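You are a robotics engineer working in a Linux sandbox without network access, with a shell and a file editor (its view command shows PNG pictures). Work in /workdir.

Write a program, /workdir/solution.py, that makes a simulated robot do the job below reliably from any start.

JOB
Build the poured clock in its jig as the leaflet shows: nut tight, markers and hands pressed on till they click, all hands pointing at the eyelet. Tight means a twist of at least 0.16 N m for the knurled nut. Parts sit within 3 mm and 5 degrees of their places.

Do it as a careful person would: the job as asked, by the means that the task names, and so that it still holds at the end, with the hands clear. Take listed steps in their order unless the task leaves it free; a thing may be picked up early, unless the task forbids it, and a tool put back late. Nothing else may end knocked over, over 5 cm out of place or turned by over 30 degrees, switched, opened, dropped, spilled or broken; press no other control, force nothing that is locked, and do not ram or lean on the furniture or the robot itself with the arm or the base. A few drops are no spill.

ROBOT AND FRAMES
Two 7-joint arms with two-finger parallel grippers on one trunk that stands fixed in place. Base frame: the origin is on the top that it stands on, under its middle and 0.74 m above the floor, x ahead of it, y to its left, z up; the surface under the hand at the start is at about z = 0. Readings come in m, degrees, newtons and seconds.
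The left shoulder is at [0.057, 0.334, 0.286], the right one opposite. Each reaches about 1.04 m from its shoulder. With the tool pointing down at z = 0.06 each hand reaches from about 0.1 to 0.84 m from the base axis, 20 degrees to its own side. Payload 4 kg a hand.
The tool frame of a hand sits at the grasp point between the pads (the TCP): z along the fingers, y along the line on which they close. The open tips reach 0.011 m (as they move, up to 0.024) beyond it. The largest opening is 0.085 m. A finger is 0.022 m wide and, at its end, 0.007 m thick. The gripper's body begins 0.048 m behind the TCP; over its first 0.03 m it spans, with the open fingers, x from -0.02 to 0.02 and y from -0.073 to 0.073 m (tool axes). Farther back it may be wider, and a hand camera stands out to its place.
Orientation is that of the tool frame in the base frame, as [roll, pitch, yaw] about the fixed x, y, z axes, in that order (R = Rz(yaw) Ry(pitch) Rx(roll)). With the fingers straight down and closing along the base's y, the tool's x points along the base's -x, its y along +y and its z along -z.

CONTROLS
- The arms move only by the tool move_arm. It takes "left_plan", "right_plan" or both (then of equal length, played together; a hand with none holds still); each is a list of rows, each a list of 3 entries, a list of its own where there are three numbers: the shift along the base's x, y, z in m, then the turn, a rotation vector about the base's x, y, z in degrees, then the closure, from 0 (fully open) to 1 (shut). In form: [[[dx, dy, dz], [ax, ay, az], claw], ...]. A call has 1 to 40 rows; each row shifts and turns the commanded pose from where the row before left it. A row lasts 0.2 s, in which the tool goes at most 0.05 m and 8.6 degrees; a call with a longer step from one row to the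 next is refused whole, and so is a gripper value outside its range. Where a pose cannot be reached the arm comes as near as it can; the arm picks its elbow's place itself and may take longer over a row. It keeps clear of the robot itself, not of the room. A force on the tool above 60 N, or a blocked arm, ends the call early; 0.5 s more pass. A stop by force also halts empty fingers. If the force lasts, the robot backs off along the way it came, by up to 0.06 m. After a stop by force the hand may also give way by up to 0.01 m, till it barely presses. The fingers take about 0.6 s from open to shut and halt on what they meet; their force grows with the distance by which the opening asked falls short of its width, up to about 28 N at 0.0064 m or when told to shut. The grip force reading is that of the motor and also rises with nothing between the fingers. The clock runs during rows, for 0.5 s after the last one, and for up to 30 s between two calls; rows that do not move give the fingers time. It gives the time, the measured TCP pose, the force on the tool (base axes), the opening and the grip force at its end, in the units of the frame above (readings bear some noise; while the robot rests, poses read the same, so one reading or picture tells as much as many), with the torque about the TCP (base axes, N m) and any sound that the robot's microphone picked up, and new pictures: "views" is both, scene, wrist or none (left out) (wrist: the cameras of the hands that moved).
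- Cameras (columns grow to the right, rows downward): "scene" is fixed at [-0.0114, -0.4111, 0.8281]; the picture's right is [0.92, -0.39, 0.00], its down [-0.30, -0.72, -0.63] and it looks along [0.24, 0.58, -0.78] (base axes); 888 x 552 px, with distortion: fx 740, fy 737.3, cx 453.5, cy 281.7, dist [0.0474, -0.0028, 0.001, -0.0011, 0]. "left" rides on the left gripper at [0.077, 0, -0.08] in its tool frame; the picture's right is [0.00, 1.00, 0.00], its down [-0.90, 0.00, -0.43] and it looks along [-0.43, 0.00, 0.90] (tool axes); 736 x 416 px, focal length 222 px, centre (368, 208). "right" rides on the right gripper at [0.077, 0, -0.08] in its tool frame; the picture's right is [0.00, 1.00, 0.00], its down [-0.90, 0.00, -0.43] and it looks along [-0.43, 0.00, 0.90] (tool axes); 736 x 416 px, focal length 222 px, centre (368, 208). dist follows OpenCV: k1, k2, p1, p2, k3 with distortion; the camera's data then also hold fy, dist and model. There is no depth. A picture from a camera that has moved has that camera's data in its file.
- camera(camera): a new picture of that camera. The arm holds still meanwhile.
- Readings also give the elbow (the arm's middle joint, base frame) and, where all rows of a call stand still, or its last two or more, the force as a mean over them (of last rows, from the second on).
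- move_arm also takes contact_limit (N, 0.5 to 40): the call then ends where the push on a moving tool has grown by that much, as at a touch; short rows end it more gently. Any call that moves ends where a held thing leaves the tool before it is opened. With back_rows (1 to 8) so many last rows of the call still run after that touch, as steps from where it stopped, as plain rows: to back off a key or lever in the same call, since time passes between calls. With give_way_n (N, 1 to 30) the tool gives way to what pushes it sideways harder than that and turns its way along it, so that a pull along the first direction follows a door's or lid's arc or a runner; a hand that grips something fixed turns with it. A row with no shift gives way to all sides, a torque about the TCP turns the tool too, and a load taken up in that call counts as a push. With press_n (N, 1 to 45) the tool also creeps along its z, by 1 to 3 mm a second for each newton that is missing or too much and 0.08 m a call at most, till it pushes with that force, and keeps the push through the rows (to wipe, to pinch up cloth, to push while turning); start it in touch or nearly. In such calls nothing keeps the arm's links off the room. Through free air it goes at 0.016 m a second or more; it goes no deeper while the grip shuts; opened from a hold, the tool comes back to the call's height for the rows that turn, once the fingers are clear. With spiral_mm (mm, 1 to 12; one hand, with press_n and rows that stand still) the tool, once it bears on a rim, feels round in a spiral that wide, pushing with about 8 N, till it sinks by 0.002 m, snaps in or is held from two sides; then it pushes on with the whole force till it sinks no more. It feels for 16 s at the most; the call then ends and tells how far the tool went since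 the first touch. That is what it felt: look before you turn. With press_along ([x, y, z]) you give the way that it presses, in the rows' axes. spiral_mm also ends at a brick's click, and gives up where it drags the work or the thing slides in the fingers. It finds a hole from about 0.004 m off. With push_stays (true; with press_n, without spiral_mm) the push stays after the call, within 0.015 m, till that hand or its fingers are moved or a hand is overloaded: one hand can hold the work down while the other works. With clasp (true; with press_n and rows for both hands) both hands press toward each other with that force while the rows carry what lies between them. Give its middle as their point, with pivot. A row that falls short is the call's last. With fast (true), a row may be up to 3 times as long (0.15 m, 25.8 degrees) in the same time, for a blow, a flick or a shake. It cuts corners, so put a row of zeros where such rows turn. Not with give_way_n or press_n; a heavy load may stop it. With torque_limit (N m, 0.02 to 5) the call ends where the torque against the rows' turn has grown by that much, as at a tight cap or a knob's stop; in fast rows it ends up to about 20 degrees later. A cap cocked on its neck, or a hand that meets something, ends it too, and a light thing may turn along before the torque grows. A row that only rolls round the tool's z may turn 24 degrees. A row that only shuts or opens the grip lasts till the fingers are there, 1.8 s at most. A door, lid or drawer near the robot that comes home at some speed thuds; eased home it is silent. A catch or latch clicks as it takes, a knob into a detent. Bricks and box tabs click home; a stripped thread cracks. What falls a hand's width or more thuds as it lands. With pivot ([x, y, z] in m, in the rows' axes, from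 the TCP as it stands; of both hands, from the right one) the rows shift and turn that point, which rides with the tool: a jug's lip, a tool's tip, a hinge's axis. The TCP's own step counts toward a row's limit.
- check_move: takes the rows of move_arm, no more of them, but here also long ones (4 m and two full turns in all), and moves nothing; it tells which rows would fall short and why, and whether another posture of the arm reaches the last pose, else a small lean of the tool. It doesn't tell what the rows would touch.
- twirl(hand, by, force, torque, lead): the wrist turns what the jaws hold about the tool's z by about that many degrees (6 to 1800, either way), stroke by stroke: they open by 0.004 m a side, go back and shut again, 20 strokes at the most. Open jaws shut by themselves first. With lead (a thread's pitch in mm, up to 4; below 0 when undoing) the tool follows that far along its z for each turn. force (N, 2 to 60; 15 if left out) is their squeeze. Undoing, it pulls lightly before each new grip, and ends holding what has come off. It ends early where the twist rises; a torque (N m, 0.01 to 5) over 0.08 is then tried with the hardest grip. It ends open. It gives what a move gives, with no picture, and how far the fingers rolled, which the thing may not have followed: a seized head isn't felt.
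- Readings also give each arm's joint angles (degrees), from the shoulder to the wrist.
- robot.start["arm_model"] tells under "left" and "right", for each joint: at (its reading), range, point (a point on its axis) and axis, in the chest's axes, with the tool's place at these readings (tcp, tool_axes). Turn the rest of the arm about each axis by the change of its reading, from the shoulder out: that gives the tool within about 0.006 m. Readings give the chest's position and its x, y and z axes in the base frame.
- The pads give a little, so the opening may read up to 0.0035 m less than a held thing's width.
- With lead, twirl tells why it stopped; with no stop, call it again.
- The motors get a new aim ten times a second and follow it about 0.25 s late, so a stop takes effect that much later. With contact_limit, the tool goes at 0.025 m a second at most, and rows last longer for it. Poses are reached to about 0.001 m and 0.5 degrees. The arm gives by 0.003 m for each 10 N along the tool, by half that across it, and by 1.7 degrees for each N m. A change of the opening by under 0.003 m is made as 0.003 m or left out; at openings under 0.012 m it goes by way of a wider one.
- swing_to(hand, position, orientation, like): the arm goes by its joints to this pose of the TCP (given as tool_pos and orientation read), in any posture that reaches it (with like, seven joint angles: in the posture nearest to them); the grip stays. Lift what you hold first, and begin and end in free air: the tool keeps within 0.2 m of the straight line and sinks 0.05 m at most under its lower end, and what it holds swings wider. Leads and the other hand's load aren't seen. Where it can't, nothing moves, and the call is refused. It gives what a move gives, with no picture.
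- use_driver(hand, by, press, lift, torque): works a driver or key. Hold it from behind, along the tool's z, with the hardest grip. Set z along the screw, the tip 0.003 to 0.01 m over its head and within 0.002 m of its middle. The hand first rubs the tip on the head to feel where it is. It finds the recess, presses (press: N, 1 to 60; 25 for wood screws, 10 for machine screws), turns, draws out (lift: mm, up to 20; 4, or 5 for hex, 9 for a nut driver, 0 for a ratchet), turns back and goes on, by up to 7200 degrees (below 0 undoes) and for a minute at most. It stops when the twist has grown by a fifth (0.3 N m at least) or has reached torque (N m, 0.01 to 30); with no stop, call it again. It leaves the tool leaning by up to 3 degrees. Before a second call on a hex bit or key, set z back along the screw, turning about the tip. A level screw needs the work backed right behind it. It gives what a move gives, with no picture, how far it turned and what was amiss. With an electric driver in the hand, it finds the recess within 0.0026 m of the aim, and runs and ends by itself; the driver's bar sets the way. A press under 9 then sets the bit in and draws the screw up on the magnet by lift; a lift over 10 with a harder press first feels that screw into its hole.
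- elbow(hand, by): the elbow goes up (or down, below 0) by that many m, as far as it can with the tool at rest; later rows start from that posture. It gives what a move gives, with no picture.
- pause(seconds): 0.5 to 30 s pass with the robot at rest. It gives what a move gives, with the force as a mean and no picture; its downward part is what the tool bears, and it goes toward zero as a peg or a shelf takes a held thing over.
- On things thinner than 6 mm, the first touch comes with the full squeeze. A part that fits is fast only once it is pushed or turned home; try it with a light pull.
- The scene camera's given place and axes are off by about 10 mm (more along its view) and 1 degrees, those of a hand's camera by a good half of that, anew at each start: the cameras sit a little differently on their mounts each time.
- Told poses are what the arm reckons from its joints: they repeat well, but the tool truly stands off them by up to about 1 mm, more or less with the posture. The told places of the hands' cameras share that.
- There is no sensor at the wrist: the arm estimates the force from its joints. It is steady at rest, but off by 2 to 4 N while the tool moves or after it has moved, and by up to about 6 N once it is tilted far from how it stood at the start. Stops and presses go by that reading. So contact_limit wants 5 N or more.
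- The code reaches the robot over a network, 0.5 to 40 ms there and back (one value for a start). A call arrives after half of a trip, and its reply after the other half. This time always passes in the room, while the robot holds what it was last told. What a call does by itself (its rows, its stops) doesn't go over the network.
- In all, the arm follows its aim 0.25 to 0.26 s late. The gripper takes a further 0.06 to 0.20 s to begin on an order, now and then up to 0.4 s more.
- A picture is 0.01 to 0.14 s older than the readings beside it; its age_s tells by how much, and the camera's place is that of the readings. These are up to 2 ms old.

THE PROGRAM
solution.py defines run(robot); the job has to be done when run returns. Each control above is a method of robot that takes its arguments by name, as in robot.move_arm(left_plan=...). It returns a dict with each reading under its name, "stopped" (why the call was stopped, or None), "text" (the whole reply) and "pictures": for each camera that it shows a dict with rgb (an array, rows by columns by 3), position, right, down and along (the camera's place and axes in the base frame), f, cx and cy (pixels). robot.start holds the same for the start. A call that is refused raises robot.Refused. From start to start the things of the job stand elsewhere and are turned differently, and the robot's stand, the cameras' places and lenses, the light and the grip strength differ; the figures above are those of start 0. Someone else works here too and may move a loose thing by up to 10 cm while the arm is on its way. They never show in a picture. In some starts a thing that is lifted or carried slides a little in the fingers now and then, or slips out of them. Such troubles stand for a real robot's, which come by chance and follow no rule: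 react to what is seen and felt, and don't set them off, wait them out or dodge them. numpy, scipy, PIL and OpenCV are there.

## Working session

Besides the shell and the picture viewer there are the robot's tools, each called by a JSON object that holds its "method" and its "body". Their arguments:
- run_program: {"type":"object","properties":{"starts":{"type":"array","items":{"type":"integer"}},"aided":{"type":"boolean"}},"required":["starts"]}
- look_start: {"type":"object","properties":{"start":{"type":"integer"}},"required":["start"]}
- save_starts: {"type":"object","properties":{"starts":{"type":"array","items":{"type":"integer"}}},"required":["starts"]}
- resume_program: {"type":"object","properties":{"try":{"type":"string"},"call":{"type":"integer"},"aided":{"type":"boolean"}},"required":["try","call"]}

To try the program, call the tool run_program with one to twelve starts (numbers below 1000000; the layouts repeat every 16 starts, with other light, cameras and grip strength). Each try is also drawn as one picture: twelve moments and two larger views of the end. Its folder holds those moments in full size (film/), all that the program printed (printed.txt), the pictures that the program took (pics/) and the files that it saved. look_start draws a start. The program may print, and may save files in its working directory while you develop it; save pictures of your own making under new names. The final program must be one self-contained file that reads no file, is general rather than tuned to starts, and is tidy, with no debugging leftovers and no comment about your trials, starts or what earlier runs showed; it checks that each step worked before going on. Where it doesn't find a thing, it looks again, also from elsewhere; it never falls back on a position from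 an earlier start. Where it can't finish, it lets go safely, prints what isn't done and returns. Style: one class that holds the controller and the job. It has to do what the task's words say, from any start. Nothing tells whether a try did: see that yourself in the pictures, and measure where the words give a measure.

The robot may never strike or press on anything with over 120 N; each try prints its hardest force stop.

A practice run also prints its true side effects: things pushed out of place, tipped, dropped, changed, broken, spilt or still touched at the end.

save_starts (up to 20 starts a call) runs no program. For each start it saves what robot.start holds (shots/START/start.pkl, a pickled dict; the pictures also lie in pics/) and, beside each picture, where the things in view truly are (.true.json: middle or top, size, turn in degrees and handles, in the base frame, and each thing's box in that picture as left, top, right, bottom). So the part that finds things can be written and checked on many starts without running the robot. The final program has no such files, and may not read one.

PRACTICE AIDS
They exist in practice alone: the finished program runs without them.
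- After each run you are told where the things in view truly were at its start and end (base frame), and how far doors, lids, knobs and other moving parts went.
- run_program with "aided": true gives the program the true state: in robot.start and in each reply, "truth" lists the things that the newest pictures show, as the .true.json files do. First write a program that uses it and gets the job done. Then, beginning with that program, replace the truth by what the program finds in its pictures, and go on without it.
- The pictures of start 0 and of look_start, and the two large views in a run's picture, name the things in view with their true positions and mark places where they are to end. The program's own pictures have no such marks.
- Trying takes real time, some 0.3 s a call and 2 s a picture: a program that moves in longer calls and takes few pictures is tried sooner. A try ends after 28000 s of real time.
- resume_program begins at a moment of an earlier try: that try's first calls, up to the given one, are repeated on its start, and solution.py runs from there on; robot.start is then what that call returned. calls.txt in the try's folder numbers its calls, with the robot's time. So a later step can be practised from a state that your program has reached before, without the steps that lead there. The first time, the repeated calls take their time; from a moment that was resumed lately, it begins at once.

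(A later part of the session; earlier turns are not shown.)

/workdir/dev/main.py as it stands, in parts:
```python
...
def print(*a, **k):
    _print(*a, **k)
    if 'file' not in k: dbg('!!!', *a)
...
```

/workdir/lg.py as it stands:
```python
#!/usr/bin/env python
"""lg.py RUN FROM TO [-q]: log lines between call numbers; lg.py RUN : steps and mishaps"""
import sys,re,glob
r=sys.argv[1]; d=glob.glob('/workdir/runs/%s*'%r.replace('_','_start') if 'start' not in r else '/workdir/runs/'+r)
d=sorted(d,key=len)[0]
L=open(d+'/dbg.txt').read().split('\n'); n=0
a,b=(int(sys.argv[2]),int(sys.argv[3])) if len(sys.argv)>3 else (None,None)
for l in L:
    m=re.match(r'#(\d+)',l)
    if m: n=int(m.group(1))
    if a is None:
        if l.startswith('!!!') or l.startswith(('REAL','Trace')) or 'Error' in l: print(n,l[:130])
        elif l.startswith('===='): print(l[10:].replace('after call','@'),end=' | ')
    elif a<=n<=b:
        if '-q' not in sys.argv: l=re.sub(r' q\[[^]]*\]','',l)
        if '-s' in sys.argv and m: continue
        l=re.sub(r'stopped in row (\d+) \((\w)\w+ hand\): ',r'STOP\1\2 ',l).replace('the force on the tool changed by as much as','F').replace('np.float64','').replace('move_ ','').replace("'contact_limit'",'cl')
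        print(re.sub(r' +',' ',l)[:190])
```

{"method": "run_program", "body": {"starts": [72,73,74,75,76,77,78,79,80,81]}}

```text
start 72: the program ran to its end; ended at 802 s after 568 calls; force stops 0; side effects: none; picture: runs/041_start72/film.png
truly, at the start (base frame, m): clock movement middle [0.489, 0.139, 0.027], turned 41.0 degrees; poured clock face middle [0.301, 0.261, 0.048], turned -119.0 degrees; rubber washer middle [0.443, -0.119, 0.018], turned -70.0 degrees; steel washer middle [0.461, -0.168, 0.017], turned -70.0 degrees; large hour marker middle [0.074, -0.09, 0.008], turned 80.0 degrees; small hour marker middle [0.12, -0.071, 0.008], turned -82.0 degrees; small hour marker middle [0.323, -0.203, 0.016], turned -87.0 degrees; large hour marker middle [0.156, -0.332, 0.008], turned 148.0 degrees; small hour marker middle [0.32, -0.127, 0.016], turned -87.0 degrees; small hour marker middle [0.282, -0.166, 0.016], turned -93.0 degrees; large hour marker middle [0.106, -0.169, 0.008], turned 142.0 degrees; small hour marker middle [0.375, -0.265, 0.008], turned -64.0 degrees; small hour marker middle [0.17, -0.074, 0.008], turned 70.0 degrees; large hour marker middle [0.368, -0.162, 0.008], turned 146.0 degrees; small hour marker middle [0.243, -0.305, 0.007], turned 156.0 degrees; small hour marker middle [0.064, -0.145, 0.008], turned -167.0 degrees
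truly, at the end (base frame, m): clock movement middle [0.315, 0.001, 0.055], turned 0.0 degrees; poured clock face middle [0.315, 0.001, 0.05], turned -90.0 degrees; steel washer middle [0.417, 0.14, 0.001], turned -101.0 degrees; large hour marker middle [0.074, -0.09, 0.008], turned 80.0 degrees; small hour marker middle [0.12, -0.071, 0.008], turned -82.0 degrees; small hour marker middle [0.323, -0.203, 0.016], turned -87.0 degrees; large hour marker middle [0.156, -0.332, 0.008], turned 148.0 degrees; small hour marker middle [0.293, -0.136, 0.022], turned -82.0 degrees; small hour marker middle [0.282, -0.166, 0.016], turned -93.0 degrees; large hour marker middle [0.106, -0.169, 0.008], turned 142.0 degrees; small hour marker middle [0.375, -0.265, 0.008], turned -64.0 degrees; small hour marker middle [0.17, -0.074, 0.008], turned 70.0 degrees; large hour marker middle [0.389, 0.0, 0.055], turned 68.0 degrees; small hour marker middle [0.243, -0.305, 0.007], turned 156.0 degrees; small hour marker middle [0.064, -0.145, 0.008], turned -167.0 degrees; knurled nut middle [0.479, -0.217, 0.02], turned -70.0 degrees
Trying again: the rubber washer left the fingers.
Trying again: the steel washer left the fingers.
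Trying again: the steel washer left the fingers.
Trying again: the steel washer left the fingers.
Trying again: the steel washer left the fingers.
FAILED STEP the steel washer left the fingers
Trying again: the large marker left the fingers.
Trying again: the large marker left the fingers.
Trying again: the small marker left the fingers.
Trying again: the left arm was stopped on its way.
Trying again: the left arm was stopped on its way.
Trying again: the left arm was stopped on its way.
FAILED STEP the left arm was stopped on its way
Trying again: the hour hand left the fingers.
Trying again: the hour hand left the fingers.
Trying again: the minute hand left the fingers.
Trying again: the fingers did not get down beside the minute hand.
Trying again: the fingers did not get down beside the minute hand.
Trying again: the fingers did not get down beside the minute hand.
FAILED STEP the fingers did not get down beside the minute hand
Trying again: the second hand left the fingers.
Trying again: the second hand left the fingers.
The clock is built.

start 73: the program ran to its end; ended at 1366 s after 1046 calls; force stops 0; side effects: none; picture: runs/041_start73/film.png
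truly, at the start (base frame, m): clock movement middle [0.444, 0.202, 0.027], turned -91.0 degrees; poured clock face middle [0.256, 0.246, 0.048], turned -121.0 degrees; rubber washer middle [0.429, -0.135, 0.018], turned -72.0 degrees; steel washer middle [0.444, -0.185, 0.017], turned -72.0 degrees; large hour marker middle [0.092, -0.025, 0.008], turned -101.0 degrees; small hour marker middle [0.127, -0.063, 0.008], turned -80.0 degrees; small hour marker middle [0.318, -0.219, 0.016], turned -90.0 degrees; large hour marker middle [0.249, -0.305, 0.008], turned -113.0 degrees; small hour marker middle [0.263, -0.103, 0.008], turned 162.0 degrees; small hour marker middle [0.201, -0.142, 0.008], turned 5.0 degrees; large hour marker middle [0.147, -0.189, 0.008], turned -40.0 degrees; small hour marker middle [0.318, -0.257, 0.016], turned -90.0 degrees; small hour marker middle [0.17, -0.112, 0.008], turned 74.0 degrees; large hour marker middle [0.318, -0.181, 0.016], turned -90.0 degrees; small hour marker middle [0.242, -0.219, 0.016], turned -90.0 degrees; small hour marker middle [0.31, -0.289, 0.008], turned 26.0 degrees
truly, at the end (base frame, m): poured clock face middle [0.315, 0.0, 0.05], turned -90.0 degrees; steel washer middle [0.314, 0.0, 0.054], turned -101.0 degrees; large hour marker middle [0.092, -0.025, 0.008], turned -101.0 degrees; small hour marker middle [0.127, -0.063, 0.008], turned -80.0 degrees; small hour marker middle [0.318, -0.219, 0.016], turned -90.0 degrees; large hour marker middle [0.249, -0.305, 0.008], turned -113.0 degrees; small hour marker middle [0.378, -0.037, 0.055], turned -155.0 degrees; small hour marker middle [0.201, -0.142, 0.008], turned 5.0 degrees; large hour marker middle [0.147, -0.189, 0.008], turned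 -40.0 degrees; small hour marker middle [0.318, -0.257, 0.016], turned -90.0 degrees; small hour marker middle [0.17, -0.112, 0.008], turned 74.0 degrees; large hour marker middle [0.389, 0.0, 0.055], turned 55.0 degrees; small hour marker middle [0.242, -0.219, 0.016], turned -90.0 degrees; small hour marker middle [0.31, -0.289, 0.008], turned 26.0 degrees; knurled nut middle [0.46, -0.234, 0.02], turned -72.0 degrees; hour hand middle [0.335, 0.0, 0.068], turned -87.0 degrees
Trying again: the rubber washer left the fingers.
Trying again: the steel washer left the fingers.
Trying again: the steel washer left the fingers.
Trying again: the steel washer does not go on.
Trying again: the fingers missed the steel washer.
FAILED STEP a steel washer was not found
Trying again: the large marker left the fingers.
Trying again: the large marker left the fingers.
Trying again: the fingers did not get down beside the large marker.
Trying again: the right arm was stopped on its way.
Trying again: the small marker left the fingers.
Trying again: the small marker left the fingers.
Trying again: the hour hand left the fingers.
Trying again: the hour hand left the fingers.
Trying again: the minute hand left the fingers.
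Trying again: the minute hand left the fingers.
Trying again: the fingers did not get down beside the second hand.
Trying again: the fingers did not get down beside the second hand.
Trying again: the fingers did not get down beside the second hand.
Trying again: the fingers did not get down beside the second hand.
FAILED STEP the fingers did not get down beside the second hand
The clock is built.

start 74: the program ran to its end; ended at 1098 s after 759 calls; force stops 0; side effects: none; picture: runs/041_start74/film.png
truly, at the start (base frame, m): clock movement middle [0.427, 0.268, 0.027], turned -77.0 degrees; poured clock face middle [0.265, 0.149, 0.048], turned -81.0 degrees; rubber washer middle [0.468, -0.209, 0.018], turned -85.0 degrees; steel washer middle [0.472, -0.261, 0.017], turned -85.0 degrees; large hour marker middle [0.189, -0.035, 0.008], turned 173.0 degrees; small hour marker middle [0.12, -0.066, 0.008], turned -121.0 degrees; small hour marker middle [0.407, -0.186, 0.008], turned 26.0 degrees; large hour marker middle [0.084, -0.208, 0.008], turned -130.0 degrees; small hour marker middle [0.439, -0.147, 0.008], turned -94.0 degrees; small hour marker middle [0.242, -0.231, 0.016], turned -90.0 degrees; large hour marker middle [0.143, -0.161, 0.008], turned -8.0 degrees; small hour marker middle [0.411, -0.303, 0.008], turned -106.0 degrees; small hour marker middle [0.316, -0.144, 0.008], turned 64.0 degrees; large hour marker middle [0.318, -0.231, 0.016], turned -90.0 degrees; small hour marker middle [0.078, -0.247, 0.008], turned 130.0 degrees; small hour marker middle [0.282, -0.368, 0.006], turned 0.0 degrees
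truly, at the end (base frame, m): clock movement middle [0.315, -0.05, 0.055], turned 0.0 degrees; poured clock face middle [0.315, -0.051, 0.05], turned -89.0 degrees; steel washer middle [0.33, -0.145, 0.001], turned 113.0 degrees; large hour marker middle [0.415, -0.037, 0.008], turned -133.0 degrees; small hour marker middle [0.12, -0.066, 0.008], turned -121.0 degrees; small hour marker middle [0.407, -0.186, 0.008], turned 26.0 degrees; large hour marker middle [0.084, -0.208, 0.008], turned -130.0 degrees; small hour marker middle [0.379, -0.087, 0.055], turned -93.0 degrees; small hour marker middle [0.242, -0.231, 0.016], turned -90.0 degrees; large hour marker middle [0.143, -0.161, 0.008], turned -8.0 degrees; small hour marker middle [0.405, -0.315, 0.006], turned -28.0 degrees; small hour marker middle [0.421, -0.298, 0.006], turned -100.0 degrees; large hour marker middle [0.389, -0.05, 0.055], turned -170.0 degrees; small hour marker middle [0.078, -0.247, 0.008], turned 130.0 degrees; small hour marker middle [0.282, -0.368, 0.006], turned 0.0 degrees; knurled nut middle [0.477, -0.313, 0.02], turned -85.0 degrees
Trying again: the rubber washer left the fingers.
Trying again: the steel washer left the fingers.
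Trying again: the fingers did not get down beside the steel washer.
Trying again: the fingers did not get down beside the steel washer.
Trying again: the fingers did not get down beside the steel washer.
FAILED STEP the fingers did not get down beside the steel washer
Trying again: the large marker left the fingers.
Trying again: the large marker left the fingers.
Trying again: the small marker left the fingers.
Trying again: the small marker left the fingers.
Trying again: the hour hand left the fingers.
Trying again: the hour hand left the fingers.
Trying again: the minute hand left the fingers.
Trying again: the fingers did not get down beside the minute hand.
Trying again: the minute hand left the fingers.
Trying again: the second hand left the fingers.
Trying again: the second hand left the fingers.
The clock is built.

start 75: the program ran to its end; ended at 1540 s after 943 calls; force stops 0; side effects: none; picture: runs/041_start75/film.png
truly, at the start (base frame, m): clock movement middle [0.442, 0.11, 0.027], turned -14.0 degrees; poured clock face middle [0.219, 0.139, 0.048], turned -67.0 degrees; rubber washer middle [0.412, -0.183, 0.018], turned -78.0 degrees; steel washer middle [0.423, -0.234, 0.017], turned -78.0 degrees; small hour marker middle [0.178, -0.147, 0.008], turned -83.0 degrees; small hour marker middle [0.318, -0.269, 0.016], turned -90.0 degrees; large hour marker middle [0.137, -0.177, 0.008], turned 65.0 degrees; small hour marker middle [0.354, -0.163, 0.008], turned -128.0 degrees; small hour marker middle [0.26, -0.144, 0.008], turned 40.0 degrees; large hour marker middle [0.127, -0.256, 0.008], turned -7.0 degrees; small hour marker middle [0.318, -0.307, 0.016], turned -90.0 degrees; small hour marker middle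 [0.175, -0.113, 0.008], turned 144.0 degrees; large hour marker middle [0.318, -0.231, 0.016], turned -90.0 degrees; small hour marker middle [0.175, -0.243, 0.006], turned -115.0 degrees; small hour marker middle [0.28, -0.307, 0.016], turned -90.0 degrees; knurled nut middle [0.434, -0.284, 0.02], turned -78.0 degrees
truly, at the end (base frame, m): clock movement middle [0.315, -0.05, 0.059], turned 89.0 degrees; poured clock face middle [0.315, -0.05, 0.054], turned -90.0 degrees; steel washer middle [0.315, -0.05, 0.058], turned -144.0 degrees; large hour marker middle [0.106, -0.035, 0.008], turned 104.0 degrees; small hour marker middle [0.178, -0.147, 0.008], turned -83.0 degrees; small hour marker middle [0.318, -0.269, 0.016], turned -90.0 degrees; large hour marker middle [0.137, -0.177, 0.008], turned 65.0 degrees; small hour marker middle [0.312, 0.041, 0.008], turned 113.0 degrees; small hour marker middle [0.231, -0.158, 0.006], turned 115.0 degrees; large hour marker middle [0.127, -0.256, 0.008], turned -7.0 degrees; small hour marker middle [0.318, -0.307, 0.016], turned -90.0 degrees; small hour marker middle [0.175, -0.113, 0.008], turned 144.0 degrees; large hour marker middle [0.374, -0.141, 0.008], turned -56.0 degrees; small hour marker middle [0.175, -0.243, 0.006], turned -115.0 degrees; small hour marker middle [0.28, -0.307, 0.016], turned -90.0 degrees; knurled nut middle [0.434, -0.284, 0.02], turned -78.0 degrees
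Trying again: the rubber washer left the fingers.
Trying again: the steel washer left the fingers.
Trying again: the steel washer left the fingers.
Trying again: the steel washer left the fingers.
Trying again: the large marker left the fingers.
Trying again: the large marker left the fingers.
Trying again: the fingers did not get down beside the large marker.
Trying again: the fingers missed the large marker.
FAILED STEP the fingers missed the large marker
Trying again: the fingers missed the small marker.
Trying again: the fingers did not get down beside the small marker.
Trying again: the small marker left the fingers.
Trying again: the fingers missed the small marker.
FAILED STEP the fingers did not get down beside the small marker
Trying again: the hour hand left the fingers.
Trying again: the hour hand left the fingers.
Trying again: the minute hand left the fingers.
Trying again: the fingers did not get down beside the minute hand.
Trying again: the fingers did not get down beside the minute hand.
Trying again: the fingers did not get down beside the minute hand.
FAILED STEP the fingers did not get down beside the minute hand
Trying again: the second hand left the fingers.
Trying again: the fingers did not get down beside the second hand.
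Trying again: the fingers did not get down beside the second hand.
Trying again: the fingers did not get down beside the second hand.
FAILED STEP the fingers did not get down beside the second hand
The clock is built.

start 76: the program ran to its end; ended at 1032 s after 831 calls; force stops 0; side effects: none; picture: runs/041_start76/film.png
truly, at the start (base frame, m): clock movement middle [0.467, 0.155, 0.027], turned -153.0 degrees; poured clock face middle [0.308, 0.14, 0.048], turned -79.0 degrees; rubber washer middle [0.444, -0.17, 0.018], turned -73.0 degrees; steel washer middle [0.459, -0.22, 0.017], turned -73.0 degrees; large hour marker middle [0.154, -0.02, 0.008], turned 17.0 degrees; small hour marker middle [0.199, -0.069, 0.008], turned 142.0 degrees; small hour marker middle [0.359, -0.313, 0.008], turned -165.0 degrees; large hour marker middle [0.165, -0.227, 0.008], turned -119.0 degrees; small hour marker middle [0.318, -0.193, 0.016], turned -90.0 degrees; small hour marker middle [0.329, -0.139, 0.008], turned -60.0 degrees; large hour marker middle [0.136, -0.189, 0.008], turned 141.0 degrees; small hour marker middle [0.318, -0.307, 0.016], turned -90.0 degrees; small hour marker middle [0.154, -0.075, 0.008], turned -147.0 degrees; large hour marker middle [0.384, -0.166, 0.008], turned 117.0 degrees; small hour marker middle [0.242, -0.269, 0.016], turned -90.0 degrees; small hour marker middle [0.28, -0.307, 0.016], turned -90.0 degrees
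truly, at the end (base frame, m): clock movement middle [0.315, -0.049, 0.055], turned -90.0 degrees; poured clock face middle [0.315, -0.049, 0.05], turned -91.0 degrees; steel washer middle [0.295, -0.046, 0.054], turned -134.0 degrees; large hour marker middle [0.154, -0.02, 0.008], turned 17.0 degrees; small hour marker middle [0.207, -0.061, 0.008], turned -112.0 degrees; small hour marker middle [0.359, -0.313, 0.008], turned -165.0 degrees; large hour marker middle [0.165, -0.227, 0.008], turned -119.0 degrees; small hour marker middle [0.318, -0.193, 0.016], turned -90.0 degrees; small hour marker middle [0.441, 0.061, 0.008], turned -60.0 degrees; large hour marker middle [0.136, -0.189, 0.008], turned 141.0 degrees; small hour marker middle [0.318, -0.307, 0.016], turned -90.0 degrees; small hour marker middle [0.154, -0.075, 0.008], turned -147.0 degrees; large hour marker middle [0.373, -0.147, 0.008], turned -31.0 degrees; small hour marker middle [0.242, -0.269, 0.016], turned -90.0 degrees; small hour marker middle [0.28, -0.307, 0.016], turned -90.0 degrees; knurled nut middle [0.474, -0.27, 0.02], turned -73.0 degrees
Trying again: the fingers did not get down beside the small marker.
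Trying again: the rubber washer left the fingers.
Trying again: the steel washer left the fingers.
Trying again: the steel washer left the fingers.
Trying again: the fingers missed the steel washer.
Trying again: the left arm was stopped on its way.
FAILED STEP the fingers missed the steel washer
Trying again: the fingers missed the large marker.
Trying again: the fingers missed the large marker.
Trying again: the fingers missed the large marker.
Trying again: the fingers missed the large marker.
FAILED STEP the fingers missed the large marker
Trying again: the fingers missed the small marker.
Trying again: the fingers missed the small marker.
Trying again: the fingers missed the small marker.
Trying again: the fingers missed the small marker.
FAILED STEP the small marker left the fingers
Trying again: the fingers missed the hour hand.
Trying again: the fingers missed the hour hand.
Trying again: the fingers missed the hour hand.
Trying again: the fingers missed the hour hand.
FAILED STEP the fingers missed the hour hand
Trying again: the fingers missed the minute hand.
Trying again: the fingers did not get down beside the minute hand.
Trying again: the fingers did not get down beside the minute hand.
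Trying again: the fingers did not get down beside the minute hand.
FAILED STEP the fingers did not get down beside the minute hand
Trying again: the fingers missed the second hand.
Trying again: the second hand left the fingers.
Trying again: the second hand left the fingers.
Trying again: the second hand does not click.
FAILED STEP the fingers missed the second hand
The clock is built.

start 77: the program ran to its end; ended at 1477 s after 1039 calls; force stops 0; side effects: none; picture: runs/041_start77/film.png
truly, at the start (base frame, m): clock movement middle [0.453, 0.295, 0.027], turned -176.0 degrees; poured clock face middle [0.26, 0.214, 0.048], turned -67.0 degrees; rubber washer middle [0.447, -0.131, 0.018], turned -91.0 degrees; steel washer middle [0.446, -0.183, 0.017], turned -91.0 degrees; large hour marker middle [0.164, -0.114, 0.008], turned -29.0 degrees; small hour marker middle [0.188, -0.014, 0.008], turned -39.0 degrees; small hour marker middle [0.328, -0.237, 0.016], turned -89.0 degrees; large hour marker middle [0.253, -0.277, 0.016], turned -89.0 degrees; small hour marker middle [0.327, -0.161, 0.016], turned -89.0 degrees; large hour marker middle [0.29, -0.238, 0.016], turned -89.0 degrees; small hour marker middle [0.329, -0.275, 0.016], turned -89.0 degrees; small hour marker middle [0.204, -0.126, 0.008], turned -22.0 degrees; large hour marker middle [0.328, -0.199, 0.016], turned -89.0 degrees; small hour marker middle [0.252, -0.239, 0.016], turned -89.0 degrees; small hour marker middle [0.133, -0.256, 0.008], turned 31.0 degrees; knurled nut middle [0.446, -0.235, 0.02], turned -91.0 degrees
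truly, at the end (base frame, m): clock movement middle [0.316, 0.0, 0.055], turned -180.0 degrees; poured clock face middle [0.315, 0.0, 0.05], turned -90.0 degrees; steel washer middle [0.315, -0.001, 0.054], turned -94.0 degrees; small hour marker middle [0.215, -0.198, 0.008], turned 119.0 degrees; small hour marker middle [0.328, -0.237, 0.016], turned -89.0 degrees; large hour marker middle [0.253, -0.277, 0.016], turned -89.0 degrees; small hour marker middle [0.38, -0.037, 0.055], turned -26.0 degrees; small hour marker middle [0.135, -0.171, 0.008], turned -82.0 degrees; large hour marker middle [0.29, -0.238, 0.016], turned -89.0 degrees; small hour marker middle [0.329, -0.275, 0.016], turned -89.0 degrees; small hour marker middle [0.204, -0.126, 0.008], turned -22.0 degrees; large hour marker middle [0.389, 0.0, 0.055], turned 56.0 degrees; small hour marker middle [0.252, -0.239, 0.016], turned -89.0 degrees; small hour marker middle [0.133, -0.256, 0.008], turned 31.0 degrees; knurled nut middle [0.446, -0.235, 0.02], turned -91.0 degrees; hour hand middle [0.337, 0.0, 0.068], turned -90.0 degrees
Trying again: the rubber washer left the fingers.
Trying again: the steel washer left the fingers.
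Trying again: the steel washer left the fingers.
Trying again: the large marker left the fingers.
Trying again: the large marker left the fingers.
Trying again: the small marker left the fingers.
Trying again: the small marker left the fingers.
Trying again: the hour hand left the fingers.
Trying again: the hour hand left the fingers.
Trying again: the minute hand left the fingers.
Trying again: the minute hand left the fingers.
Trying again: the fingers did not get down beside the minute hand.
Trying again: the fingers did not get down beside the minute hand.
FAILED STEP the fingers did not get down beside the minute hand
Trying again: the second hand left the fingers.
Trying again: a second hand was not found.
Trying again: a second hand was not found.
Trying again: a second hand was not found.
FAILED STEP a second hand was not found
The clock is built.

start 78: the program ran to its end; ended at 849 s after 627 calls; force stops 0; side effects: none; picture: runs/041_start78/film.png
truly, at the start (base frame, m): clock movement middle [0.358, 0.21, 0.027], turned 17.0 degrees; poured clock face middle [0.185, 0.143, 0.048], turned -115.0 degrees; rubber washer middle [0.433, -0.2, 0.018], turned -91.0 degrees; steel washer middle [0.432, -0.252, 0.017], turned -91.0 degrees; large hour marker middle [0.13, -0.081, 0.008], turned 81.0 degrees; small hour marker middle [0.142, -0.114, 0.008], turned 143.0 degrees; small hour marker middle [0.268, -0.269, 0.016], turned -90.0 degrees; large hour marker middle [0.192, -0.307, 0.016], turned -90.0 degrees; small hour marker middle [0.2, -0.157, 0.008], turned 42.0 degrees; small hour marker middle [0.149, -0.293, 0.008], turned -95.0 degrees; large hour marker middle [0.352, -0.181, 0.008], turned -91.0 degrees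; small hour marker middle [0.268, -0.307, 0.016], turned -90.0 degrees; small hour marker middle [0.273, -0.151, 0.008], turned 106.0 degrees; large hour marker middle [0.268, -0.231, 0.016], turned -90.0 degrees; small hour marker middle [0.192, -0.269, 0.016], turned -90.0 degrees; small hour marker middle [0.334, -0.301, 0.008], turned 54.0 degrees
truly, at the end (base frame, m): clock movement middle [0.265, -0.05, 0.055], turned 90.0 degrees; poured clock face middle [0.265, -0.049, 0.05], turned -91.0 degrees; steel washer middle [0.265, -0.049, 0.054], turned -33.0 degrees; large hour marker middle [0.341, 0.312, 0.008], turned 131.0 degrees; small hour marker middle [0.392, 0.113, 0.008], turned 177.0 degrees; small hour marker middle [0.268, -0.269, 0.016], turned -90.0 degrees; large hour marker middle [0.192, -0.307, 0.016], turned -90.0 degrees; small hour marker middle [0.409, 0.063, 0.008], turned -169.0 degrees; small hour marker middle [0.149, -0.293, 0.008], turned -95.0 degrees; large hour marker middle [0.339, -0.051, 0.055], turned -132.0 degrees; small hour marker middle [0.268, -0.307, 0.016], turned -90.0 degrees; small hour marker middle [0.399, 0.039, 0.008], turned 106.0 degrees; large hour marker middle [0.268, -0.231, 0.016], turned -90.0 degrees; small hour marker middle [0.192, -0.269, 0.016], turned -90.0 degrees; small hour marker middle [0.334, -0.301, 0.008], turned 54.0 degrees; knurled nut middle [0.432, -0.303, 0.02], turned -91.0 degrees
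Trying again: the rubber washer left the fingers.
Trying again: the steel washer left the fingers.
Trying again: the steel washer left the fingers.
Trying again: the large marker left the fingers.
Trying again: the large marker left the fingers.
Trying again: the small marker left the fingers.
Trying again: the small marker left the fingers.
Trying again: the fingers missed the small marker.
Trying again: the fingers missed the small marker.
FAILED STEP the small marker left the fingers
Trying again: the hour hand left the fingers.
Trying again: the hour hand left the fingers.
Trying again: the minute hand left the fingers.
Trying again: the minute hand left the fingers.
Trying again: the second hand left the fingers.
Trying again: the fingers did not get down beside the second hand.
Trying again: the fingers did not get down beside the second hand.
Trying again: the fingers did not get down beside the second hand.
FAILED STEP the fingers did not get down beside the second hand
The clock is built.

start 79: the program ran to its end; ended at 1403 s after 999 calls; force stops 0; side effects: none; picture: runs/041_start79/film.png
truly, at the start (base frame, m): clock movement middle [0.42, 0.243, 0.027], turned -138.0 degrees; poured clock face middle [0.256, 0.31, 0.048], turned -80.0 degrees; rubber washer middle [0.392, -0.089, 0.018], turned -105.0 degrees; steel washer middle [0.379, -0.139, 0.017], turned -105.0 degrees; large hour marker middle [0.153, 0.052, 0.008], turned 131.0 degrees; small hour marker middle [0.181, -0.049, 0.008], turned -58.0 degrees; small hour marker middle [0.268, -0.169, 0.016], turned -90.0 degrees; small hour marker middle [0.371, -0.024, 0.008], turned -175.0 degrees; small hour marker middle [0.096, -0.07, 0.008], turned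 -48.0 degrees; large hour marker middle [0.116, -0.021, 0.008], turned -52.0 degrees; small hour marker middle [0.303, -0.163, 0.008], turned -69.0 degrees; small hour marker middle [0.151, -0.006, 0.008], turned -156.0 degrees; large hour marker middle [0.3, -0.127, 0.008], turned 109.0 degrees; small hour marker middle [0.192, -0.169, 0.016], turned -90.0 degrees; small hour marker middle [0.254, -0.245, 0.008], turned 160.0 degrees; knurled nut middle [0.366, -0.189, 0.02], turned -105.0 degrees
truly, at the end (base frame, m): clock movement middle [0.264, 0.051, 0.055], turned 180.0 degrees; poured clock face middle [0.265, 0.05, 0.05], turned -89.0 degrees; steel washer middle [0.265, 0.05, 0.054], turned -102.0 degrees; large hour marker middle [0.402, 0.202, 0.008], turned 153.0 degrees; small hour marker middle [0.356, 0.087, 0.006], turned 139.0 degrees; small hour marker middle [0.268, -0.169, 0.016], turned -90.0 degrees; large hour marker middle [0.115, -0.243, 0.008], turned 2.0 degrees; small hour marker middle [0.424, -0.02, 0.006], turned -158.0 degrees; small hour marker middle [0.096, -0.07, 0.008], turned -48.0 degrees; large hour marker middle [0.339, 0.051, 0.055], turned -31.0 degrees; small hour marker middle [0.303, -0.163, 0.008], turned -69.0 degrees; small hour marker middle [0.329, 0.014, 0.055], turned 53.0 degrees; large hour marker middle [0.3, -0.127, 0.008], turned 109.0 degrees; small hour marker middle [0.192, -0.169, 0.016], turned -90.0 degrees; small hour marker middle [0.254, -0.245, 0.008], turned 160.0 degrees; knurled nut middle [0.366, -0.189, 0.02], turned -105.0 degrees
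Trying again: the rubber washer left the fingers.
Trying again: the steel washer left the fingers.
Trying again: the steel washer left the fingers.
Trying again: the large marker left the fingers.
Trying again: the large marker left the fingers.
Trying again: the small marker left the fingers.
Trying again: the fingers did not get down beside the small marker.
Trying again: the small marker left the fingers.
Trying again: need at least one array to concatenate.
Trying again: the hour hand left the fingers.
Trying again: the hour hand left the fingers.
Trying again: the minute hand left the fingers.
Trying again: the minute hand left the fingers.
Trying again: the second hand left the fingers.
Trying again: the second hand left the fingers.
Trying again: a second hand was not found.
Trying again: a second hand was not found.
FAILED STEP the second hand does not click
The clock is built.

start 80: the program ran to its end; ended at 1035 s after 660 calls; force stops 0; side effects: none; picture: runs/041_start80/film.png
truly, at the start (base frame, m): clock movement middle [0.476, 0.229, 0.027], turned 13.0 degrees; poured clock face middle [0.26, 0.285, 0.048], turned -99.0 degrees; rubber washer middle [0.43, -0.065, 0.018], turned -113.0 degrees; steel washer middle [0.409, -0.113, 0.017], turned -113.0 degrees; large hour marker middle [0.147, 0.091, 0.008], turned 172.0 degrees; small hour marker middle [0.28, -0.081, 0.016], turned -90.0 degrees; small hour marker middle [0.191, -0.129, 0.008], turned -71.0 degrees; large hour marker middle [0.182, 0.0, 0.008], turned 153.0 degrees; small hour marker middle [0.359, -0.009, 0.008], turned 158.0 degrees; small hour marker middle [0.242, -0.081, 0.016], turned -90.0 degrees; large hour marker middle [0.092,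 -0.01, 0.008], turned -142.0 degrees; small hour marker middle [0.318, -0.157, 0.016], turned -90.0 degrees; small hour marker middle [0.145, 0.001, 0.008], turned 3.0 degrees; large hour marker middle [0.318, -0.081, 0.016], turned -90.0 degrees; small hour marker middle [0.121, -0.09, 0.008], turned -78.0 degrees; small hour marker middle [0.175, -0.225, 0.008], turned -42.0 degrees
truly, at the end (base frame, m): clock movement middle [0.315, 0.101, 0.055], turned 90.0 degrees; poured clock face middle [0.315, 0.101, 0.05], turned -91.0 degrees; steel washer middle [0.288, 0.074, 0.054], turned -88.0 degrees; large hour marker middle [0.147, 0.091, 0.008], turned 172.0 degrees; small hour marker middle [0.28, -0.081, 0.016], turned -90.0 degrees; small hour marker middle [0.191, -0.129, 0.008], turned -71.0 degrees; large hour marker middle [0.389, 0.1, 0.055], turned -168.0 degrees; small hour marker middle [0.378, 0.063, 0.055], turned 19.0 degrees; small hour marker middle [0.242, -0.081, 0.016], turned -90.0 degrees; large hour marker middle [0.092, -0.01, 0.008], turned -142.0 degrees; small hour marker middle [0.318, -0.157, 0.016], turned -90.0 degrees; small hour marker middle [0.145, 0.001, 0.008], turned 3.0 degrees; large hour marker middle [0.318, -0.081, 0.016], turned -90.0 degrees; small hour marker middle [0.121, -0.09, 0.008], turned -78.0 degrees; small hour marker middle [0.175, -0.225, 0.008], turned -42.0 degrees; knurled nut middle [0.388, -0.161, 0.02], turned -113.0 degrees
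Trying again: the rubber washer left the fingers.
Trying again: the steel washer left the fingers.
Trying again: the steel washer left the fingers.
Trying again: the steel washer left the fingers.
Trying again: the steel washer left the fingers.
FAILED STEP the steel washer left the fingers
Trying again: the large marker left the fingers.
Trying again: the large marker left the fingers.
Trying again: the small marker left the fingers.
Trying again: the small marker left the fingers.
Trying again: the hour hand left the fingers.
Trying again: the hour hand left the fingers.
Trying again: the minute hand left the fingers.
Trying again: the minute hand left the fingers.
Trying again: the second hand left the fingers.
Trying again: the second hand left the fingers.
The clock is built.

start 81: the program ran to its end; ended at 1221 s after 816 calls; force stops 0; side effects: none; picture: runs/041_start81/film.png
truly, at the start (base frame, m): clock movement middle [0.407, 0.206, 0.027], turned 92.0 degrees; poured clock face middle [0.244, 0.195, 0.048], turned -71.0 degrees; rubber washer middle [0.411, -0.21, 0.018], turned -62.0 degrees; steel washer middle [0.435, -0.256, 0.017], turned -62.0 degrees; large hour marker middle [0.164, -0.228, 0.008], turned 53.0 degrees; small hour marker middle [0.318, -0.269, 0.016], turned -90.0 degrees; large hour marker middle [0.017, -0.168, 0.008], turned -137.0 degrees; small hour marker middle [0.467, -0.103, 0.008], turned 142.0 degrees; large hour marker middle [0.28, -0.269, 0.016], turned -90.0 degrees; small hour marker middle [0.304, -0.336, 0.008], turned 15.0 degrees; small hour marker middle [0.191, -0.147, 0.008], turned -128.0 degrees; large hour marker middle [0.189, -0.084, 0.008], turned 138.0 degrees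; small hour marker middle [0.242, -0.269, 0.016], turned -90.0 degrees; knurled nut middle [0.46, -0.301, 0.02], turned -62.0 degrees; hour hand middle [0.453, 0.06, 0.017], turned -90.0 degrees; minute hand middle [0.461, 0.014, 0.017], turned -90.0 degrees
truly, at the end (base frame, m): clock movement middle [0.315, -0.05, 0.055], turned 90.0 degrees; poured clock face middle [0.315, -0.05, 0.05], turned -90.0 degrees; rubber washer middle [0.441, 0.141, 0.002], turned -34.0 degrees; steel washer middle [0.303, 0.231, 0.001], turned -116.0 degrees; large hour marker middle [0.164, -0.228, 0.008], turned 53.0 degrees; small hour marker middle [0.36, -0.271, 0.006], turned -39.0 degrees; small hour marker middle [0.318, -0.269, 0.016], turned -90.0 degrees; large hour marker middle [0.017, -0.168, 0.008], turned -137.0 degrees; small hour marker middle [0.379, -0.087, 0.055], turned 141.0 degrees; small hour marker middle [0.142, -0.144, 0.008], turned -131.0 degrees; large hour marker middle [0.389, -0.05, 0.055], turned -78.0 degrees; small hour marker middle [0.304, -0.336, 0.008], turned 15.0 degrees; small hour marker middle [0.542, -0.178, 0.008], turned -44.0 degrees; large hour marker middle [0.407, -0.066, 0.007], turned 175.0 degrees; small hour marker middle [0.242, -0.269, 0.016], turned -90.0 degrees; small hour marker middle [0.092, -0.186, 0.008], turned 157.0 degrees
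Trying again: a place is out of reach.
Trying again: the fingers missed the rubber washer.
Trying again: the fingers missed the rubber washer.
Trying again: the fingers missed the rubber washer.
FAILED STEP the fingers missed the rubber washer
Trying again: the steel washer left the fingers.
Trying again: the steel washer left the fingers.
Trying again: the fingers did not get down beside the steel washer.
Trying again: the fingers did not get down beside the steel washer.
FAILED STEP the fingers did not get down beside the steel washer
Trying again: the large marker left the fingers.
Trying again: the large marker left the fingers.
Trying again: the small marker left the fingers.
Trying again: the small marker left the fingers.
Trying again: the hour hand left the fingers.
Trying again: the hour hand left the fingers.
Trying again: the hour hand does not go on.
Trying again: the hour hand does not click.
FAILED STEP the hour hand does not click
Trying again: the minute hand left the fingers.
Trying again: the minute hand left the fingers.
Trying again: the fingers did not get down beside the minute hand.
Trying again: the fingers did not get down beside the minute hand.
FAILED STEP the fingers did not get down beside the minute hand
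Trying again: the second hand left the fingers.
Trying again: the fingers did not get down beside the second hand.
Trying again: the fingers did not get down beside the second hand.
Trying again: the fingers did not get down beside the second hand.
FAILED STEP the fingers did not get down beside the second hand
The clock is built.
```

```bash
cd /workdir
./lg.py 041_76 | grep -o "[0-9]* !!! Trying again: the left arm was" ; n=$(./lg.py 041_76 | grep -o "[0-9]* !!! Trying again: the left arm was" | cut -d' ' -f1); ./lg.py 041_76 $((n-3)) $((n+1)) | grep -v "check\|cam" | cut -c1-200;  n=$(./lg.py 041_76 | grep -o "[0-9]* !!! Trying again: the fingers missed the large" | head -1| cut -d' ' -f1); ./lg.py 041_76 $((n-5)) $((n)) | grep -v "check\|cam" | cut -c1-170
```

```text
314 !!! Trying again: the left arm was
#311 t431 l [300. -43.7 78.4] [-180 -30 -160] w32.3 F[-0.6 0.6 3.2] {cl: 6} 
#312 t431 l [300.1 -43.8 78.4] [-180 -30 -160] w32.3 F[-0.3 0.7 6.5] 
#313 t432 l [301. -45.1 79.4] [-180 -30 -160] w21.6 F[1.8 0.5 6.2] 
#314 t434 l [300.5 -43.5 91.1] [-180 -30 -160] w19.5 F[0.1 1.9 0.6] ['STOP3l the held thing left the tool; the commanded pose is now the measured one']
!!! Trying again: the left arm was stopped on its way.
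#315 t435 l [323.9 -34.7 135. ] [-180 -30 -160] w19.5 F[-1.1 2.6 -0.3] 
#418 t553 r [ 384.3 -166.2 96.1] [180 0 150] w22.9 F[-0.1 -1.3 -1.4] 
 * over right mount [ 384.3 -166.4 31.7] h-30 lean0 cost0.3
 * confirm large marker [ 384.3 -166.4 10. ] ax[ 0. -0. 1.] yaw-0.2 q0.57 -> (array([-0.5, 0.3, -0. ]), (0.59)) 
#420 t556 r [ 383.2 -166.2 58.6] [-180 0 150] w22.9 F[-1.2 1.8 0.1] {cl: 10} 
#421 t557 r [ 383.2 -166.6 36. ] [-180 0 150] w22.9 F[-0.3 -0.3 2.4] {cl: 6} 
#422 t558 r [ 384.9 -164.7 40.5] [180 0 150] w0.0 F[-0.4 4. 9.3] 
#423 t560 r [ 385. -164.7 40.4] [180 0 150] w22.9 F[-0.4 2.2 0.7] 
!!! Trying again: the fingers missed the large marker.
```

```bash
cd /workdir && n=$(./lg.py 041_81 | grep -o "[0-9]* !!! Trying again: the fingers missed the rubber" | head -1| cut -d' ' -f1); ./lg.py 041_81 $((n-6)) $((n)) | grep -v "check\|cam" | cut -c1-150; echo; n=$(./lg.py 041_72 | grep -o "[0-9]* !!! Trying again: the left arm was" | head -1 | cut -d' ' -f1); ./lg.py 041_72 $((n-2)) $((n+3)) | grep -v "check\|cam" | cut -c1-200; echo; grep -E "held movement|short|ident face|top mov" runs/041_start75/dbg.txt | sed -n '3,16p' | sed 's/  */ /g' | cut -c1-110
```

```text
#134 t198 l [454.7 125.5 88.8] [ 166 -3 -146] w36.3 F[-0.7 -0.4 3.6] 
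 * over left move [443.8 135.3 31. ] h33 lean14 cost0.2
 * confirm rubber washer [440. 140. 6.8] ax[-0.3 -0.4 0.9] yaw26.3 q0.00 -> (array([ 0.2, -3.6, -0. ]), (0.5)) 
#136 t200 l [447.7 128.3 52. ] [ 166 -3 -146] w36.3 F[-1.8 0.2 1.9] {cl: 10} 
#137 t202 l [443.1 132.5 29.8] [ 166 -3 -146] w36.3 F[ 0.4 -0.5 0.9] {cl: 6} 
#138 t203 l [443.5 132.5 29.9] [ 166 -3 -146] w23.2 F[ 0.3 -0.9 1.1] 
#139 t204 l [443.5 132.5 29.8] [ 166 -3 -146] w35.2 F[ 0.3 -0.9 1. ] 
!!! Trying again: the fingers missed the rubber washer.

#380 t545 l [ 323.9 -138.8 138.8] [178 7 -16] w38.0 F[ 0.4 -1.1 -1.4] 
#381 t547 l [ 323.8 -138.8 138.7] [178 7 -16] w0.0 F[ 0.2 -1.1 -1.2] 
!!! Trying again: the small marker left the fingers.
#382 t549 l [ 326.6 -137.3 158.2] [178 7 -16] w0.0 F[ 1. -1.3 0.1] 
!!! Trying again: the left arm was stopped on its way.
#383 t550 l [ 328.9 -135.6 177.9] [178 7 -16] w0.0 F[-0.2 -1.2 0.2] 
!!! Trying again: the left arm was stopped on its way.
#384 t551 l [ 331.8 -133.2 197.5] [178 7 -16] w0.0 F[-0.4 -1.6 0.4] 
!!! Trying again: the left arm was stopped on its way.
#385 t552 l [ 333. -131.9 207.8] [178 7 -16] w0.0 F[ 0.2 -1.8 -0.7] 
!!! FAILED STEP the left arm was stopped on its way

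 * short 2.9 () False
 * short 3.6 () False
 * ident face [219.4 139.7 45. ] ax[-0. 0. 1.] yaw22.7 q0.65 tilt 0.0
 * held movement d [-0.1 0. -0. ] dyaw -0.0 q0.39 at [314.5 -49.8 77.9] 
 * short 0.1 () False
 * short 0.6 () False
 * ident face [219.2 139.7 45. ] ax[-0. 0. 1.] yaw22.7 q0.73 tilt 0.0
 * ident face [314.6 -49.7 46.5] ax[0. 0. 1.] yaw-0.4 q0.85 tilt 0.0
 * short 0.6 () False
#495 check right hand would fall short: row 4, 5, 6, 7 (row 4: the arm would meet the robot's body; short by 0
#632 check right hand would fall short: row 4, 5, 6, 7 (row 4: the arm would meet the robot's body; short by 0
#722 check right hand would fall short: row 4, 5, 6, 7 (row 4: the arm would meet the robot's body; short by 0
 * short 5.8 () False
 * short 0.0 () False
```

```bash
cd /workdir && n=$(awk '/^#/{n=$1} /\* gauge right/{print n; exit}' runs/041_start76/dbg.txt | tr -d '#'); ./lg.py 041_76 $((n-3)) $n | cut -c1-170; echo; grep -h "\* gauge" runs/0{29,31,35,36,37,41}_*/dbg.txt | python -c "
import sys,re,numpy as np
z=np.array([float(re.findall(r'\[(.*?)\]',l)[0].split()[2]) for l in sys.stdin]); print(len(z), np.round(np.sort(z),1))"; grep -h -B3 "\* gauge" runs/0{29,31,35,36,37,41}_*/dbg.txt | grep "short" | awk '{print $3-4}' | sort -n | tr '\n' ' '
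```

```text
#46 t56 r [315.1 -51.1 117. ] [180 0 180] w0.0 F[0.7 1.9 0.9] 
 * over right [315.1 -50.9 52.1] h-0 lean0 cost0.3
#47 t57 r [314.9 -50.7 65.1] [-180 0 180] w0.0 F[-1.1 -0.5 -0.4] 
#48 t58 r [314.7 -50.5 51.8] [180 0 180] w0.0 F[ 0.6 0.8 -0.4] {cl: 6.0} 
 * short -1.3 () False
#49 t60 r [315.8 -51.5 111.7] [180 0 180] w0.0 F[-0.8 2.3 -0.1] 
 * gauge right [0. 0. 5.] [1.4 0.1 6.6]

116 [-0.8 -0.8 -0.7 -0.7 -0.6 -0.6 -0.5 -0.5 -0.5 -0.5 -0.5 -0.5 -0.5 -0.5
 -0.5 -0.4 -0.4 -0.4 -0.4 -0.4 -0.4 -0.4 -0.3 -0.3 -0.3 -0.3 -0.3 -0.3
 -0.3 -0.3 -0.3 -0.3 -0.3 -0.2 -0.2 -0.2 -0.2 -0.2 -0.2 -0.2 -0.2 -0.2
 -0.2 -0.2 -0.2 -0.2 -0.2 -0.2 -0.2 -0.2 -0.2 -0.2 -0.2 -0.2 -0.2 -0.2
 -0.2 -0.2 -0.2 -0.1 -0.1 -0.1 -0.1 -0.1 -0.1 -0.1 -0.1 -0.1 -0.1 -0.1
 -0.1 -0.1 -0.1 -0.1 -0.1 -0.1 -0.1 -0.1 -0.1 -0.1 -0.1 -0.1 -0.1 -0.1
 -0.1 -0.1 -0.1  0.   0.   0.   0.   0.   0.   0.   0.   0.   0.1  0.1
  0.1  0.1  0.1  0.1  0.1  0.2  0.2  0.2  0.2  0.3  0.3  0.3  0.3  0.4
  0.4  0.5  0.6  5. ]
-5.3 -2.8 -2.7 -2.7 -2.6 -2.6 -2.6 -2.6 -2.5 -2.5 -2.3 -2.3 -2.2 -2.2 -2.2 -2.2 -2.2 -2.1 -2.1 -2.1 -2 -2 -2 -1.9 -1.9 -1.9 -1.9 -1.9 -1.9 -1.9 -1.9 -1.9 -1.8 -1.8 -1.8 -1.8 -1.8 -1.7 -1.7 -1.6 -1.6 -1.5 -1.5 -1.5 -1.4 -1.4 -1.4 -1.4 -1.4 -1.4 -1.3 -1.3 -1.2 -1.2 -1.2 -1.2 -1.2 -1.1 -1.1 -1.1 -1.1 -1.1 -1.1 -1.1 -1.1 -1 -1 -1 -1 -1 -0.9 -0.9 -0.9 -0.9 -0.9 -0.8 -0.8 -0.8 -0.8 -0.8 -0.7 -0.7 -0.7 -0.7 -0.7 -0.7 -0.7 -0.7 -0.7 -0.7 -0.6 -0.6 -0.6 -0.6 -0.6 -0.6 -0.6 -0.6 -0.6 -0.5 -0.5 -0.5 -0.4 -0.4 -0.3 -0.1 -0.1 -0.1 -0.1 0 0.1 0.2 0.2 0.3 0.4 0.4 
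```

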